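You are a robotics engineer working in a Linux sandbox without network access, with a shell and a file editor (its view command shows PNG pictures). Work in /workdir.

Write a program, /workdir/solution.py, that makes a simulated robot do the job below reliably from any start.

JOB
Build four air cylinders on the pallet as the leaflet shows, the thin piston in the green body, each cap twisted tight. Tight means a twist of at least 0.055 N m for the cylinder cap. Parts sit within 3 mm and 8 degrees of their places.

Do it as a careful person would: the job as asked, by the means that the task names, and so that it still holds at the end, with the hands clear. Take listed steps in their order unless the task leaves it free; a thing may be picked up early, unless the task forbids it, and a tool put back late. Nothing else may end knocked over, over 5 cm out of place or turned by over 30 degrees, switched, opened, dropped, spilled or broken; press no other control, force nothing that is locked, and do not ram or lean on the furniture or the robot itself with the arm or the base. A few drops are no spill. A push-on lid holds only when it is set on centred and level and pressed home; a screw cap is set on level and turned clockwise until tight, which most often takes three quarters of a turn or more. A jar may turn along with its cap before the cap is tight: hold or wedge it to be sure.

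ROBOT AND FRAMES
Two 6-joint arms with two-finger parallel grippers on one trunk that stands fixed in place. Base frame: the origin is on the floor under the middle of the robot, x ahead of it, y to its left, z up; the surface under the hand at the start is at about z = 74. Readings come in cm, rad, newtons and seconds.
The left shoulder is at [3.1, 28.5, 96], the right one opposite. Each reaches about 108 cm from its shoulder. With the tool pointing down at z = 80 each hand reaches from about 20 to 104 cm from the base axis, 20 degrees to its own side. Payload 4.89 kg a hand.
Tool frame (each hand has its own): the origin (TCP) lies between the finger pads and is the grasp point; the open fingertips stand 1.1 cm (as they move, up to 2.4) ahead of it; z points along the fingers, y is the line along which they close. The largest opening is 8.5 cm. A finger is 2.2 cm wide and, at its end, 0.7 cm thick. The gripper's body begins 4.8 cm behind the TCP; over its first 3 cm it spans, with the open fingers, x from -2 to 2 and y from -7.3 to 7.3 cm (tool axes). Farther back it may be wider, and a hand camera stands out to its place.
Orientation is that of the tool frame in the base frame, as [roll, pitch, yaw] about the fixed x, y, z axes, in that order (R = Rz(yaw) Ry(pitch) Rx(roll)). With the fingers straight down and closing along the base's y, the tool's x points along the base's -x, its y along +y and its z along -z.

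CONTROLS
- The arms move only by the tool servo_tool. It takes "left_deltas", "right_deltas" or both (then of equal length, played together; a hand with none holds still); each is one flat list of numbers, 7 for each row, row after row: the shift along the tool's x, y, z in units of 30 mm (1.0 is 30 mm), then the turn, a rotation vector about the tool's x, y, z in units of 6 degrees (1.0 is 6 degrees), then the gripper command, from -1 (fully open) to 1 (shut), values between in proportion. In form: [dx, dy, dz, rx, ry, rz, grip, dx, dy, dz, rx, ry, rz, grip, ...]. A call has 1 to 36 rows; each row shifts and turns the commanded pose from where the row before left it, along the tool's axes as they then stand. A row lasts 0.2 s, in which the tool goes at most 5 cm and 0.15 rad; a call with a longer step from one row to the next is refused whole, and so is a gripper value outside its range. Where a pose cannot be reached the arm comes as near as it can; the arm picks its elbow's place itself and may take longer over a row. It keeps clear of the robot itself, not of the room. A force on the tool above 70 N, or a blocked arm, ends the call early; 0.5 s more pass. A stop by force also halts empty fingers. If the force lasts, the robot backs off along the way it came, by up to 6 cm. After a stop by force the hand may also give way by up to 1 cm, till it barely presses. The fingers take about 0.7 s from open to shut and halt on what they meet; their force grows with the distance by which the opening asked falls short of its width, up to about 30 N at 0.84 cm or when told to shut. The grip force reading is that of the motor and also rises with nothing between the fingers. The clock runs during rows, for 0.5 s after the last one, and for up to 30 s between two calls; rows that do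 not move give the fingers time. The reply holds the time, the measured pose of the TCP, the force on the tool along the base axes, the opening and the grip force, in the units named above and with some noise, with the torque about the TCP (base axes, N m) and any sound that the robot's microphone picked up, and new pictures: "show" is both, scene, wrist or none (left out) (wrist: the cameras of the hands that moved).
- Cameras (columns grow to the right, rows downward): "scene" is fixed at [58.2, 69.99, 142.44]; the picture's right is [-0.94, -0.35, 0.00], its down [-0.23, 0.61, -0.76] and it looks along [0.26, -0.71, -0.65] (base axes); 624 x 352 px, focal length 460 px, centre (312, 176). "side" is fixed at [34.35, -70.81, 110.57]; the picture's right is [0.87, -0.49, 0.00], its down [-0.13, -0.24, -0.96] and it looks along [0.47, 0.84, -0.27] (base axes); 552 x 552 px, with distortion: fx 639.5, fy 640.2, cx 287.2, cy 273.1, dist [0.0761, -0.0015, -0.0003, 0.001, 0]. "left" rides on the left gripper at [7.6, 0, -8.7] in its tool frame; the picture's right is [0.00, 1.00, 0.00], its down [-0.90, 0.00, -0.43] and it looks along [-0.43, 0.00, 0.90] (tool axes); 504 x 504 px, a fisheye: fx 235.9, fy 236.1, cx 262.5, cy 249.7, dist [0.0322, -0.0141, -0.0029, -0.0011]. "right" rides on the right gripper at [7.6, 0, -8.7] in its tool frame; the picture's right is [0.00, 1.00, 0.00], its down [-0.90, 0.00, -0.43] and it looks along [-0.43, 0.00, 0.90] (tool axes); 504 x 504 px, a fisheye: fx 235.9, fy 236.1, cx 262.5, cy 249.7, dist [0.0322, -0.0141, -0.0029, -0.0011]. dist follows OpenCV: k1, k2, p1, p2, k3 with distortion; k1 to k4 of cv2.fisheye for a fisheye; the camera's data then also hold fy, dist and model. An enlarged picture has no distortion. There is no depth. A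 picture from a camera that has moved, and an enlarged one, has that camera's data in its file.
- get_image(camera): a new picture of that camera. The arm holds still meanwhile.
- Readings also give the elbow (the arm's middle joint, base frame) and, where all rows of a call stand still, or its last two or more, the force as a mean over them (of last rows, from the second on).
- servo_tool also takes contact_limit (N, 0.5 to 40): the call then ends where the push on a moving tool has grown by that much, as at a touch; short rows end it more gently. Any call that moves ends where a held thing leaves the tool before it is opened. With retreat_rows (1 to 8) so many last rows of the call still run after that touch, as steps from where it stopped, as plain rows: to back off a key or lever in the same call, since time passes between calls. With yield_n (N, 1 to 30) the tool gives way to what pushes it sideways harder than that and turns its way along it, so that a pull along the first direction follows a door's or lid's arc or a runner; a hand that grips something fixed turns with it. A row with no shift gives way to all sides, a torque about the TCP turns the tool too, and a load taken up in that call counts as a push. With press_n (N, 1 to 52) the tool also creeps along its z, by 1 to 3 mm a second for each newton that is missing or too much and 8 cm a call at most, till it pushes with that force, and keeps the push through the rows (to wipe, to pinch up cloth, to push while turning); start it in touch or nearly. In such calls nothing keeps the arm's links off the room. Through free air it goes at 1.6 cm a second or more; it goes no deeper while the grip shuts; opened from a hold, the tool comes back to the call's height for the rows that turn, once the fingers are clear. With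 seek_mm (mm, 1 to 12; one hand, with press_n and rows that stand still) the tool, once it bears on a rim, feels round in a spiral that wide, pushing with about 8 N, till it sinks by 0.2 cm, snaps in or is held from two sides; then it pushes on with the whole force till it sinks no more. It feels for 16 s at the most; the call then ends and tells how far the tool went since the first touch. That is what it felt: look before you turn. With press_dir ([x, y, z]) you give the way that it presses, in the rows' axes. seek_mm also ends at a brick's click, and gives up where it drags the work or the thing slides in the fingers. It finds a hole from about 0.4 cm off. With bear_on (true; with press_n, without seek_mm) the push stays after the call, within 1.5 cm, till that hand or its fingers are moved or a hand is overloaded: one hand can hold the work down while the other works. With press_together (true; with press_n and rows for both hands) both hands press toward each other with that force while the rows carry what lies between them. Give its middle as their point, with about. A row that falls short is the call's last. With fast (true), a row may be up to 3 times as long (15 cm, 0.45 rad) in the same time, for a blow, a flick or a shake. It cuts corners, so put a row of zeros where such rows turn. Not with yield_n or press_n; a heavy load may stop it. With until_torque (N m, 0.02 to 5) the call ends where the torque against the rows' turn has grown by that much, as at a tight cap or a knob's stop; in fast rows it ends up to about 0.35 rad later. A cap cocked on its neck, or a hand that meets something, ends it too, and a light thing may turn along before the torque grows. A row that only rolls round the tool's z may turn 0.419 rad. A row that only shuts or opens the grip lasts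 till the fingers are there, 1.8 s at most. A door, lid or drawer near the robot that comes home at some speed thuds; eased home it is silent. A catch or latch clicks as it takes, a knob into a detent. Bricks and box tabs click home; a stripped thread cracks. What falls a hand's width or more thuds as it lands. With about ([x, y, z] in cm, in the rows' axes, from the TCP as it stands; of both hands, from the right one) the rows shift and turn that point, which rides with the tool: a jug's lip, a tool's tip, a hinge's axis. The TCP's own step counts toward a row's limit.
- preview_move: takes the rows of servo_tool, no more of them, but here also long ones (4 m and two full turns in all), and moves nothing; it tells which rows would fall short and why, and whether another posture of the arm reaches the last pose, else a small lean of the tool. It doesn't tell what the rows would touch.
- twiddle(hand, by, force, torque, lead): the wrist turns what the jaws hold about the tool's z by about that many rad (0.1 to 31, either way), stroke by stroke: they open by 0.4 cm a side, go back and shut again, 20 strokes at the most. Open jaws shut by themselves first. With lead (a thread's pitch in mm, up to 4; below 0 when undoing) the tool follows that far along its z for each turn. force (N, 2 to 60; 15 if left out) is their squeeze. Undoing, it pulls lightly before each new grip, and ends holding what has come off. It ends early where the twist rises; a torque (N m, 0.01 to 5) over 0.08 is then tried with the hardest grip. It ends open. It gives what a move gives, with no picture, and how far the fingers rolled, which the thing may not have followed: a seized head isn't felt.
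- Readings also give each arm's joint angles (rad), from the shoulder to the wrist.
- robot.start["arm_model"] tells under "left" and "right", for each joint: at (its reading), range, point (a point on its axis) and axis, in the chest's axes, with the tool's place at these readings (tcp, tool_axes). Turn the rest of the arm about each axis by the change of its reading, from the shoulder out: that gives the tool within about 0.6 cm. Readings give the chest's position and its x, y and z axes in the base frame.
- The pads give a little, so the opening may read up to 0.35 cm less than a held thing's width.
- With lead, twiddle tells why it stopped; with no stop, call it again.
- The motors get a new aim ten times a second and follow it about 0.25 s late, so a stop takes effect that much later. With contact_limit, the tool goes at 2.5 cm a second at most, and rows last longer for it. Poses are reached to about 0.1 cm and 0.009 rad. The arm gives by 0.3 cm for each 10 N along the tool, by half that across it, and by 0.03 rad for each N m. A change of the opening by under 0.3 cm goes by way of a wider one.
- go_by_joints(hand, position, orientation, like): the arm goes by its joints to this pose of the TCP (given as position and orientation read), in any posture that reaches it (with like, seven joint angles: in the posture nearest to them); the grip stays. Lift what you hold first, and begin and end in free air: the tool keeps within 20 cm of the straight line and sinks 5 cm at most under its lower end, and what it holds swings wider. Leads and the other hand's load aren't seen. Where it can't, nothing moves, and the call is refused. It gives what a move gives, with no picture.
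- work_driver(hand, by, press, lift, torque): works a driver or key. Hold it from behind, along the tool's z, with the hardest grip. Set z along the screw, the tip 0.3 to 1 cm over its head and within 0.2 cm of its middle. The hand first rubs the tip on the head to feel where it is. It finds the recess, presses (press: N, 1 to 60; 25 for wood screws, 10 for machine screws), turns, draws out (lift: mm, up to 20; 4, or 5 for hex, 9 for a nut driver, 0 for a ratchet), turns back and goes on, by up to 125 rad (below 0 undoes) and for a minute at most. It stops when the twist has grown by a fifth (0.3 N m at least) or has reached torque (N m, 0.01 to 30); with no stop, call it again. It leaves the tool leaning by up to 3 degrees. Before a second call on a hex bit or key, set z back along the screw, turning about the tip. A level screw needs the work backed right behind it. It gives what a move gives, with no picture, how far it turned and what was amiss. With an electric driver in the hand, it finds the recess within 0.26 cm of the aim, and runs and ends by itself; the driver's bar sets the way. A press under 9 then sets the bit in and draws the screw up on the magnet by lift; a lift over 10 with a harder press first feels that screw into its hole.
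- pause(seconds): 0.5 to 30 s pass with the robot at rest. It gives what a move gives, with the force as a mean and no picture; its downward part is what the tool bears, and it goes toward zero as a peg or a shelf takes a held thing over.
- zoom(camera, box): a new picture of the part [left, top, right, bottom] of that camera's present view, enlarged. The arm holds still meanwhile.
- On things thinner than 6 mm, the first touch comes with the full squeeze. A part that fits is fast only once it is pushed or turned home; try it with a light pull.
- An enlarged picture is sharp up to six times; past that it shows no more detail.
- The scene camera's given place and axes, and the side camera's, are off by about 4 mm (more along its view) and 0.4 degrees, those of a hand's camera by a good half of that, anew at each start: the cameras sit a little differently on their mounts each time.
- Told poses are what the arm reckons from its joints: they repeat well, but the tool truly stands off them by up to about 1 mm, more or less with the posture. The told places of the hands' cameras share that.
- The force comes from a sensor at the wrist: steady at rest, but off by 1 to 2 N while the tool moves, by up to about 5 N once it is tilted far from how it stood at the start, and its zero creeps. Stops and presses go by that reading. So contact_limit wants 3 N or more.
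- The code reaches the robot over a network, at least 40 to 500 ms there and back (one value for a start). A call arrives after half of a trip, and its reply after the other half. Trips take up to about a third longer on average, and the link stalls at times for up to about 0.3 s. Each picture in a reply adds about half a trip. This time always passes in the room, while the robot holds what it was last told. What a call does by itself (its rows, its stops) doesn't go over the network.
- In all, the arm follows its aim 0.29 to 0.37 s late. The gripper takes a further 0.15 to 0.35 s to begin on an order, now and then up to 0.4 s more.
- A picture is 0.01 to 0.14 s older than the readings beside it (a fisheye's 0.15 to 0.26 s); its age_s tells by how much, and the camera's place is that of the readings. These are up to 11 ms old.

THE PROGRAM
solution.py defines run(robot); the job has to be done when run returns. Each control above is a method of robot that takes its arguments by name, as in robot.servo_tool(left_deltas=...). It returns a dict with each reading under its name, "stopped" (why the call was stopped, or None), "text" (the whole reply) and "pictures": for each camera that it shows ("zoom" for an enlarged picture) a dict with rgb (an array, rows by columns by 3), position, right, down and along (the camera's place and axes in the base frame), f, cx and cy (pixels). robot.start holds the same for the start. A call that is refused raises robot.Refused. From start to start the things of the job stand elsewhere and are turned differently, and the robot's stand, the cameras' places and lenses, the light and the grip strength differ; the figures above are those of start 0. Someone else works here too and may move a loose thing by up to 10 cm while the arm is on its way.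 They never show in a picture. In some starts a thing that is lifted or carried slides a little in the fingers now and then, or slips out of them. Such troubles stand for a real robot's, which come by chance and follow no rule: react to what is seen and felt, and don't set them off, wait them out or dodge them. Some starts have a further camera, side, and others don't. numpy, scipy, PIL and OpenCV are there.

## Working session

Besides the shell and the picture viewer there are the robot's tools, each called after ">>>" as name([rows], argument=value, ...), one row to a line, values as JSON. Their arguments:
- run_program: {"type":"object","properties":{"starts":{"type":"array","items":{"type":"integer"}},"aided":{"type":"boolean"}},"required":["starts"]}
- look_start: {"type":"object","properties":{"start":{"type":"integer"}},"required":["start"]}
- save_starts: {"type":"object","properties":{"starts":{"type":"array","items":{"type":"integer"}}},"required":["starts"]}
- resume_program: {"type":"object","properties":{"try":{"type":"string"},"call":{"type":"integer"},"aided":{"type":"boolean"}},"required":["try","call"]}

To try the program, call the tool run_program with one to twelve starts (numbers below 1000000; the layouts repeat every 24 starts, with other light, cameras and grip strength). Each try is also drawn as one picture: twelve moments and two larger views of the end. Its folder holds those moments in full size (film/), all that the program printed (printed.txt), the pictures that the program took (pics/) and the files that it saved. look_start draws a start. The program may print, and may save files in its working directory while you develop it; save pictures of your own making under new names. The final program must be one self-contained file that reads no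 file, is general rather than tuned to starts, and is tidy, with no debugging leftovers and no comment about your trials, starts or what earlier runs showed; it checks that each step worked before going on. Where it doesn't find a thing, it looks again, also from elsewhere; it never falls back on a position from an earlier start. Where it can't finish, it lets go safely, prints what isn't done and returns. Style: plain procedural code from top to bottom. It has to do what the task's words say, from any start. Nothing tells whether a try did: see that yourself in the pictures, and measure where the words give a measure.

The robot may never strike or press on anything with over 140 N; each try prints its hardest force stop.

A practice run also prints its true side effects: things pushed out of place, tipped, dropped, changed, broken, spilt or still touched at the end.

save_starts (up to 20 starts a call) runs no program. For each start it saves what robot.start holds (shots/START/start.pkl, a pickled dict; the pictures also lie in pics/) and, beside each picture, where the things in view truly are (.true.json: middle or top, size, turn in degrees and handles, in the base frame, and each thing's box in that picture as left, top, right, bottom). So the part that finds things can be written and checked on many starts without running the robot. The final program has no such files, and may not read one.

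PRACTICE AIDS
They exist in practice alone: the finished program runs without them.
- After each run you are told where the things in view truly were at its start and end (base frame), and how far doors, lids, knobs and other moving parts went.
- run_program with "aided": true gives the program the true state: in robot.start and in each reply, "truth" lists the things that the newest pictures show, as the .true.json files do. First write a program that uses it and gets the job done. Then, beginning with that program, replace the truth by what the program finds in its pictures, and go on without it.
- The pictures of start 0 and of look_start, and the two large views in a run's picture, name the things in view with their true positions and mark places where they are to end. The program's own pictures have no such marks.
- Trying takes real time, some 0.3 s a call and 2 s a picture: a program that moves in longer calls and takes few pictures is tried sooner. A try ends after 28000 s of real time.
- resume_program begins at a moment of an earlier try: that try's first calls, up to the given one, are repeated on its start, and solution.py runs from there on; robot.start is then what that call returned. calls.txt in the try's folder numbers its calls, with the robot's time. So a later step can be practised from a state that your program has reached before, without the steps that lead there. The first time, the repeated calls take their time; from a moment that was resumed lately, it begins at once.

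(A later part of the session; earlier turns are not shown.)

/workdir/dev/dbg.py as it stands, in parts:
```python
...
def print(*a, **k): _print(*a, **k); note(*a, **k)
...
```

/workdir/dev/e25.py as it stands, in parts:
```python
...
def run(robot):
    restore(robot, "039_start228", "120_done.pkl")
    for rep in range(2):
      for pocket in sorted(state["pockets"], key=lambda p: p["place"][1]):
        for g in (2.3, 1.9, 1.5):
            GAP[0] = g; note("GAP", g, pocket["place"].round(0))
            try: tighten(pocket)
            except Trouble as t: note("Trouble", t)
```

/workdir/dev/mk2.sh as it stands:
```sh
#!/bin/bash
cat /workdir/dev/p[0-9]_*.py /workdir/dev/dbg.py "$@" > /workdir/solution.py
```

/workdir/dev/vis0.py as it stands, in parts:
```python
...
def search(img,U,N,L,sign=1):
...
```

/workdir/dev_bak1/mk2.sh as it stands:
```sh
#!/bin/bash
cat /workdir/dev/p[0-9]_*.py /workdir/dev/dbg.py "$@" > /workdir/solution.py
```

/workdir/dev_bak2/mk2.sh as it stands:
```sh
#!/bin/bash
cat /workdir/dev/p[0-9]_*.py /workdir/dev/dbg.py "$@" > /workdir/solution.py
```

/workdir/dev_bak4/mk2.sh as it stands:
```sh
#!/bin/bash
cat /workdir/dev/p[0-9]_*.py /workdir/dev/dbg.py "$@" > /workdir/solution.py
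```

```bash
cd /workdir && python3 - <<'EOF'
import re
t=open("runs/042_start228/log.txt").read().split("GAP ")[1:]
for b in sorted(t,key=lambda b:b[:3]):
    gaps=re.findall(r"bear \S+ \S+ \[.*?\] \[.*?\] (\S+)",b); h=re.search(r"hover .* (\w+ \d+)\n",b)
    print(b.split("\n")[0][:22].replace("  "," "),h[1],"gaps"," ".join(gaps),"tw",re.sub(r"\s+"," ",re.search(r"twists \[(.*)\]",b)[1])[-46:] if "twists" in b else "", "TROUBLE" if "Trouble" in b else "")
EOF
```

```text
1.5 [87. -8. 78.] right 0 gaps 1.44 1.48 1.52 1.52 1.56 1.52 tw 0.019 0.019 0. 0.123 0.112 0.09  
1.5 [94. -7. 78.] right 15 gaps 1.52 1.56 1.56 2.2 tw  0.022 -0.001 0.014 0.056 TROUBLE
1.5 [86. 4. 78.] left 0 gaps 1.48 1.48 1.52 1.52 1.56 1.52 tw  0.014 0.002 -0.006 0.104 0.143 0.164 
1.5 [93. 4. 78.] left 15 gaps 1.48 1.52 1.52 1.6 1.56 1.56 tw 0.018 0.005 0.035 0.135 0.17 0.144 
1.5 [88. -8. 78.] right 0 gaps 1.48 1.48 1.52 1.56 1.56 1.56 tw -0.014 -0.025 -0.014 0.117 0.086 0.137 
1.5 [94. -7. 78.] right 15 gaps 1.48 1.48 1.52 1.52 1.56 1.56 tw 0.035 0.05 0.007 0.164 0.113 0.145 
1.5 [87. 4. 78.] left 0 gaps 1.48 1.48 1.52 1.56 1.56 1.56 1.56 tw -0.024 -0.025 -0.014 0.107 0.127 0.006 0.086 
1.5 [94. 4. 78.] left 15 gaps 1.52 1.56 1.56 1.4 1.4 1.4 1.4 1.4 tw 0.038 -0.01 0.024 0.052 0.17 0.118 0.084 0.087 
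1.9 [87. -8. 78.] right 0 gaps 1.92 1.96 4.08 tw -0.001 0. -0.012 TROUBLE
1.9 [94. -7. 78.] right 15 gaps 1.92 1.96 2.0 2.12 3.96 tw -0.067 -0.039 -0.006 -0.012 -0.092 TROUBLE
1.9 [86. 4. 78.] left 0 gaps 1.88 1.92 1.96 2.0 2.0 2.0 tw -0.015 -0.005 -0.015 0.109 0.087 0.157 
1.9 [93. 4. 78.] left 15 gaps 1.88 1.92 1.96 2.0 2.0 2.0 tw  0.026 -0.008 0.017 0.178 0.23 0.129 
1.9 [88. -8. 78.] right 0 gaps 1.88 1.92 1.96 1.96 1.96 1.96 tw  0.007 -0.011 -0.001 0.108 0.107 0.117 
1.9 [94. -7. 78.] right 15 gaps 1.88 1.92 1.96 1.96 2.0 2.0 1.96 1.96 tw .026 0.031 0.046 0.117 0.149 0.108 0.131 0.076 
1.9 [87. 4. 78.] left 0 gaps 1.88 1.92 1.96 1.96 1.96 2.0 tw -0.011 -0.001 -0.023 0.141 0.11 0.11  
1.9 [93. 4. 78.] left 15 gaps 1.88 1.92 1.96 2.0 1.96 1.92 1.92 tw 0.013 0.03 0.03 0.099 0.195 0.212 0.156 
2.3 [87. -8. 78.] right 0 gaps 2.32 2.4 2.36 4.08 tw -0.026 -0.026 -0.004 -0.047 TROUBLE
2.3 [94. -7. 78.] right 15 gaps 2.36 2.56 1.48 2.2 2.2 2.2 2.2 2.2 tw 0.013 -0.006 0.004 0.074 0.162 0.09 0.065 0.1  
2.3 [86. 4. 78.] left 0 gaps 2.28 2.36 2.4 2.4 2.4 2.44 tw  0.005 -0.016 0.004 0.105 0.116 0.097 
2.3 [93. 4. 78.] left 15 gaps 2.28 2.32 2.4 2.44 2.44 2.44 tw -0.007 -0.024 -0.024 0.149 0.098 0.124 
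2.3 [87. -8. 78.] right 0 gaps 2.28 2.36 2.4 2.4 2.4 2.4 2.4 tw -0.027 -0.006 0.017 0.022 0.122 0.092 0.151 
2.3 [94. -7. 78.] right 15 gaps 2.32 2.36 2.4 2.4 2.4 2.4 tw -0.056 -0.031 -0.012 0.123 0.14 0.074 
2.3 [86. 4. 78.] left 0 gaps 2.32 2.36 2.4 2.4 2.4 2.44 tw -0.007 0.002 0.002 0.174 0.123 0.105 
2.3 [93. 4. 78.] left 15 gaps 2.28 2.36 2.4 2.44 2.44 2.4 tw 0.022 0.001 0.013 0.133 0.124 0.172 
```

```bash
cd /workdir && sed -i 's/for rep in range(2):/for rep in range(12):/; s/key=lambda p: p\["place"\]\[1\]):/key=lambda p: p["place"][1])[:2]:/; s/for g in (2.3, 1.9, 1.5):/for g in (1.5, 1.1, 2.3):/' dev/e25.py && dev/mk2.sh dev/e25.py; cat > dev/t39.py <<'EOF'
import re,sys,numpy as np,collections
t=open(f"/workdir/runs/{sys.argv[1]}/log.txt").read().split("GAP ")[1:]
R=collections.defaultdict(list)
for b in t:
    g=float(b[:3]); gaps=np.array(re.findall(r"bear \S+ \S+ \[.*?\] \[.*?\] (\S+)",b),float); h=re.search(r"hover .* (\w+ \d+)\n",b)[1]
    tw=np.array(re.search(r"twists \[(.*)\]",b)[1].split(),float) if "twists" in b else np.zeros(0)
    R[g,h].append((len(gaps)>0 and np.abs(gaps-g).max()>0.25,"Trouble" in b,np.median(tw[3:]-tw[2]) if len(tw)>4 else np.nan,len(tw)))
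for k,v in sorted(R.items()):
    v=np.array(v,float); print(k,"n",len(v),"jumps",int(v[:,0].sum()),"troubles",int(v[:,1].sum()),"twist med %.3f min %.3f"%(np.nanmedian(v[:,2]),np.nanmin(v[:,2])),"steps %.1f"%v[:,3].mean())
EOF
```

```text
(no output)
```

>>> resume_program(try="039_start228", call=503)

```text
start 228: the program ran to its end; ended at 2902 s after 1251 calls; force stops 0; side effects: none; picture: runs/043_start228/film.png
truly, at the start (base frame, cm): assembly pallet middle [89.9, -1.7, 76.0], turned 6.0 degrees; wide-bore cylinder body middle [78.4, -11.8, 75.2], turned 2.0 degrees; wide piston middle [70.5, 26.0, 75.0], turned 69.0 degrees; coil spring middle [79.7, 5.1, 74.7], turned 170.0 degrees; narrow-bore cylinder body middle [86.2, 19.4, 75.1], turned -113.0 degrees; thin piston middle [95.1, 27.5, 75.0], turned -5.0 degrees; coil spring middle [86.5, -24.7, 74.7], turned 92.0 degrees; wide-bore cylinder body middle [93.8, 12.7, 75.2], turned 59.0 degrees; wide piston middle [92.1, 21.1, 75.0], turned 147.0 degrees; coil spring middle [76.1, 12.9, 74.7], turned 160.0 degrees; wide-bore cylinder body middle [85.0, 12.2, 75.2], turned 10.0 degrees; wide piston middle [70.5, -8.3, 75.0], turned -50.0 degrees; coil spring middle [69.4, 5.5, 74.7], turned -126.0 degrees; cylinder cap middle [94.4, -29.4, 74.4], turned 146.0 degrees; cylinder cap middle [71.5, -30.9, 74.4], turned -79.0 degrees; cylinder cap middle [91.1, -17.1, 74.4], turned -26.0 degrees
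truly, at the end (base frame, cm): assembly pallet middle [92.9, -1.5, 76.0], turned 9.0 degrees; wide-bore cylinder body middle [90.5, -7.8, 78.7], turned -99.0 degrees; coil spring middle [97.2, -6.8, 78.9], turned -124.0 degrees; narrow-bore cylinder body middle [88.8, 3.6, 78.6], turned -142.0 degrees; thin piston middle [88.9, 3.6, 78.8], turned -99.0 degrees; coil spring middle [90.5, -7.8, 78.9], turned -6.0 degrees; wide-bore cylinder body middle [97.1, -6.8, 78.7], turned -171.0 degrees; wide piston middle [97.2, -6.8, 78.8], turned -126.0 degrees; wide-bore cylinder body middle [95.3, 4.7, 78.7], turned 0.0 degrees; wide piston middle [90.4, -7.8, 78.8], turned -144.0 degrees; cylinder cap middle [97.1, -6.8, 80.0], turned -99.0 degrees; cylinder cap middle [90.5, -7.8, 80.0], turned 155.0 degrees; cylinder cap middle [88.8, 3.6, 79.7], turned -90.0 degrees; cylinder cap middle [95.3, 4.7, 80.0], turned 7.0 degrees; cylinder leaflet middle [109.6, -6.7, 87.3], turned -89.0 degrees; filter bowl middle [88.5, -39.0, 78.1], turned -90.0 degrees
```

```bash
cd /workdir && python3 dev/t39.py 043_start228; python3 dev/t39.py 042_start228; ls runs | tail -4
```

```text
(1.1, 'right 0') n 6 jumps 0 troubles 1 twist med 0.103 min 0.061 steps 6.8
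(1.1, 'right 15') n 4 jumps 0 troubles 0 twist med 0.126 min 0.105 steps 6.2
(1.1, 'right 20') n 6 jumps 0 troubles 0 twist med 0.133 min 0.094 steps 6.2
(1.1, 'right 25') n 2 jumps 0 troubles 0 twist med 0.114 min 0.097 steps 6.0
(1.1, 'right 5') n 6 jumps 0 troubles 1 twist med 0.097 min 0.070 steps 6.7
(1.5, 'right 0') n 7 jumps 3 troubles 2 twist med 0.107 min -0.016 steps 6.0
(1.5, 'right 15') n 4 jumps 1 troubles 0 twist med 0.089 min 0.062 steps 6.8
(1.5, 'right 20') n 7 jumps 0 troubles 1 twist med 0.127 min 0.036 steps 6.7
(1.5, 'right 25') n 1 jumps 0 troubles 0 twist med 0.137 min 0.137 steps 6.0
(1.5, 'right 5') n 5 jumps 1 troubles 2 twist med 0.112 min 0.062 steps 6.0
(2.3, 'right 0') n 6 jumps 0 troubles 0 twist med 0.113 min 0.081 steps 6.3
(2.3, 'right 15') n 4 jumps 1 troubles 1 twist med 0.087 min -0.003 steps 6.5
(2.3, 'right 20') n 6 jumps 0 troubles 1 twist med 0.106 min 0.044 steps 6.8
(2.3, 'right 25') n 2 jumps 0 troubles 0 twist med 0.118 min 0.101 steps 6.5
(2.3, 'right 5') n 6 jumps 1 troubles 0 twist med 0.100 min 0.060 steps 6.7
(1.5, 'left 0') n 2 jumps 0 troubles 0 twist med 0.130 min 0.110 steps 6.5
(1.5, 'left 15') n 2 jumps 0 troubles 0 twist med 0.086 min 0.063 steps 7.0
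(1.5, 'right 0') n 2 jumps 0 troubles 0 twist med 0.121 min 0.112 steps 6.0
(1.5, 'right 15') n 2 jumps 1 troubles 1 twist med 0.138 min 0.138 steps 5.0
(1.9, 'left 0') n 2 jumps 0 troubles 0 twist med 0.129 min 0.124 steps 6.0
(1.9, 'left 15') n 2 jumps 0 troubles 0 twist med 0.153 min 0.146 steps 6.5
(1.9, 'right 0') n 2 jumps 1 troubles 1 twist med 0.109 min 0.109 steps 4.5
(1.9, 'right 15') n 2 jumps 1 troubles 1 twist med 0.013 min -0.046 steps 6.5
(2.3, 'left 0') n 2 jumps 0 troubles 0 twist med 0.111 min 0.101 steps 6.0
(2.3, 'left 15') n 2 jumps 0 troubles 0 twist med 0.134 min 0.120 steps 6.0
(2.3, 'right 0') n 2 jumps 1 troubles 1 twist med 0.090 min 0.090 steps 5.5
(2.3, 'right 15') n 2 jumps 1 troubles 0 twist med 0.111 min 0.086 steps 7.0
041_start234
041_start66
042_start228
043_start228
```

```bash
cd /workdir && ls dev && grep -n "2\.3" dev/p6_steps.py && sed -n '/^def tighten/,/^def [a-z_]*(/p' dev/p6_steps.py
```

```text
X.npy
c1.py
c2.py
cache_10.pkl
cache_11.pkl
cache_2.pkl
cache_24.pkl
cache_25.pkl
cache_27.pkl
cache_28.pkl
cache_29.pkl
cache_31.pkl
cache_32.pkl
cache_33.pkl
cache_6.pkl
dbg.py
e1.py
e10.py
e11.py
e12.py
e13.py
e14.py
e15.py
e16.py
e17.py
e18.py
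e19.py
e2.py
e20.py
e21.py
e22.py
e23.py
e24.py
e25.py
e3.py
e4.py
e5.py
e6.py
e7.py
e8.py
e9.py
ed.py
f1.py
f2.py
final.py
final_v1.txt
fingcal.pkl
lib0.py
mk.sh
mk2.sh
o1.py
off.py
p0_head.py
p1_vision.py
p2_models.py
p3_motion.py
p4_survey.py
p5_plan.py
p6_steps.py
p7_run.py
rollcal.pkl
rollcal_t.pkl
show.py
stats.py
t1.py
t10.py
t11.py
t12.py
t13.py
t14.py
t15.py
t16.py
t17.py
t18.py
t19.py
t2.py
t20.py
t21.py
t22.py
t23.py
t24.py
t25.py
t26.py
t27.py
t28.py
t29.py
t3.py
t30.py
t31.py
t32.py
t33.py
t34.py
t35.py
t36.py
t37.py
t38.py
t39.py
t4.py
t5.py
t6.py
t7.py
t8.py
t9.py
unused.py
vis0.py
x.py
23:        label = [*LABEL[:2], 0] + grid(0.1, 0.5, 2.3, 0)
61:        set_gap(hand, 2.3)
369:    hand = hover(mouth_of(pocket) + CAP_RISE * UP, 2.3, -60)
375:    move(hand, top + 0.7 * UP - axes @ [1.1 * (axes[2, 0] < -0.05), 0, tip_depth(2.3)], step=1.5)
379:    note("  zero", zero, "touch", tool_pose(hand)[0] + axes @ [1.1 * (axes[2, 0] < -0.05), 0, tip_depth(2.3)] - top)
def tighten(pocket):
    """Turn a cap home with the fingertips on its top: their push keeps the body from turning along."""
    hand = hover(mouth_of(pocket) + CAP_RISE * UP, 2.3, -60)
    if not is_seated(hand, pocket, 3):
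        if is_seated(hand, pocket, 2):
            pocket["contents"].pop()
        raise Trouble("the cap is not seen in its place")
    top, axes = mouth_of(pocket) + CAP_RISE * UP, state["aim"][hand][1]
    move(hand, top + 0.7 * UP - axes @ [1.1 * (axes[2, 0] < -0.05), 0, tip_depth(2.3)], step=1.5)
    zero = np.mean([load_on(hand, top) for _ in range(3) if call("pause", seconds=0.5)], axis=0)
    if not lower(hand, 1.2):
        raise Trouble("the fingertips found no cap")
    note("  zero", zero, "touch", tool_pose(hand)[0] + axes @ [1.1 * (axes[2, 0] < -0.05), 0, tip_depth(2.3)] - top)
    twists, level = [], tool_pose(hand)[0][2]
    for force, degrees in ((18, 0), (33, 0), (46, 0), (46, 25)) + ((46, 8.75),) * 4:
        bear(hand, top, force, degrees, GIVE[0] * (load_on(hand, top) - zero)[:3] * [1, 1, 0])
        twists.append((load_on(hand, top) - zero)[3])
        hard_turns = sum(twist - twists[2] > TWIST for twist in twists[3:])
        if hard_turns > 2 or tool_pose(hand)[0][2] < level - 0.3:
            break
    rise(hand, HOVER)
    note("  twists", np.array(twists))
    if hard_turns < 2:
        raise Trouble("the cap did not come tight")
    if not is_seated(hand, pocket, 3):
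        raise Trouble("the cap is not seen in its place")
    pocket["tight"] = True


def choose_part(kind):
```

```bash
cd /workdir && cat dev/p0_head.py && cat dev/final.py
```

```text
"""Build four air cylinders on the pallet: bodies, pistons, springs, then caps, each cap twisted tight.

The hand cameras are calibrated on the fingers and then survey the table. Each part is found by its colour, measured
by fitting a model of its edges, and measured again in the fingers, together with the opening that is to take it.
After any trouble the table is surveyed anew and the step is repeated. Lengths are in cm, in the base frame.
"""
from itertools import product

import cv2
import numpy as np
from scipy import ndimage
from scipy.spatial.transform import Rotation

UP = np.array([0.0, 0.0, 1.0])
TABLE = 74.0
CAMERA_PLACE = np.array([7.6, 0.0, -8.7])
CAMERA_AXES = np.array([[0, -0.9029, -0.4299], [1, 0, 0], [0, -0.4299, 0.9029]])
EDGE_TRUST = 0.1
CHANNELS = {"grey": lambda r, g, b: (r + g + b) / 3,
            "orange": lambda r, g, b: np.minimum(r - b, 1.5 * (r - g)),
            "green": lambda r, g, b: np.minimum(g - r, 2 * (g - b)),
            "blue": lambda r, g, b: b - g,
            "yellow": lambda r, g, b: np.minimum(g - b, r - b) - np.maximum(r - g, 0) / 2,
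            "red": lambda r, g, b: r - g + 2 * np.minimum(b - g, 0),
            "pale": lambda r, g, b: 2 * np.minimum(np.minimum(r, g), b) - np.maximum(np.maximum(r, g), b)}
LEAST_TINT = {"orange": 0.5, "green": 0.25, "blue": 0.38, "yellow": 0.1, "red": -0.05, "pale": 0.1}

# Each kind of part: height and radius (cm), and the channel in which it stands out.
PARTS = {"orange body": (2.5, 2.0, "orange"), "green body": (2.26, 2.0, "green"), "cap": (0.8, 2.0, "yellow"),
         "silver body": (2.5, 2.0, "pale"), "wide piston": (2.1, 0.98, "blue"), "thin piston": (2.1, 0.79, "yellow"),
         "spring": (1.45, 0.735, "red")}
ROD = 0.385
UPRIGHT = (1, 1, 0.01, 1e-4, 1e-4)
POCKET_RADIUS = 2.07
PALLET_TOP = 78.04
POCKET_DEPTH = 0.62
LABEL = (4.6, 0.25, 0.65, 2.6)

# The leaflet's arrangement, in the pallet's frame: x toward the label, y to the left of that.
POCKETS = [((3.315, 5.78), ("orange body", "wide piston", "spring", "cap")),
           ((3.315, -5.78), ("silver body", "wide piston", "spring", "cap")),
           ((-3.315, 5.78), ("green body", "thin piston", "spring", "cap")),
           ((-3.315, -5.78), ("orange body", "wide piston", "spring", "cap"))]

# How each family is gripped (cm): its width there, and how far under its top the fingertips reach.
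GRIPS = {"body": (4.0, 1.15), "piston": (0.77, 0.6), "spring": (1.47, 0.5), "cap": (4.0, 0.38)}
LEAST_SHARE = {"body": 0.45, "piston": 0.55, "spring": 0.42, "cap": 0.4}
CAP_SKIRT = 0.37
CAP_RISE = 0.43
BORE_FLOOR = 0.27
PISTON_HEAD = 0.42
TWIST = 0.075
GIVE = np.array([0.015, 0.015, 0.03])

SIDES = {"left": 1, "right": -1}
STRETCH = 81.2
# The hand and the obstacles are taken as larger than they are, so a little overlap is still tried, with care.
LEAST_ROOM = -1.2
CARRY_HEIGHT = 87.5
HOVER = 3.5
TILTS = range(-65, 36, 5)
# The gripper's body, camera and last wrist joint as spheres in the tool frame: x, y, z, radius.
HAND_BODY = [(0, 0, -7.5, 2.7), (0, 0, -11.5, 4.3), (0, 0, -15, 4.3), (0, 0, -19, 4.3), (0, 0, -24.2, 5.0),
             (7.6, 0, -9.5, 2.8), (5, 0, -11.5, 2.5), (-4, 0, -11, 2.0)]

CELL = 0.125
MAP_X, MAP_Y = np.arange(50, 118, CELL), np.arange(-56, 62, CELL)

state = {}


def unit(v):
    return v / np.maximum(np.linalg.norm(v, axis=-1, keepdims=True), 1e-9)


def family(kind):
    return kind.split()[-1]


"""Builds the delivered solution.py from dev/p*.py without the note( lines."""
import glob, re, sys
text = "\n\n\n".join(open(f).read().strip("\n") for f in sorted(glob.glob("/workdir/dev/p[0-9]_*.py"))) + "\n"
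text = "\n".join(l for l in text.split("\n") if not l.strip().startswith("note("))
open(sys.argv[1] if len(sys.argv) > 1 else "/workdir/solution.py", "w").write(text)
```

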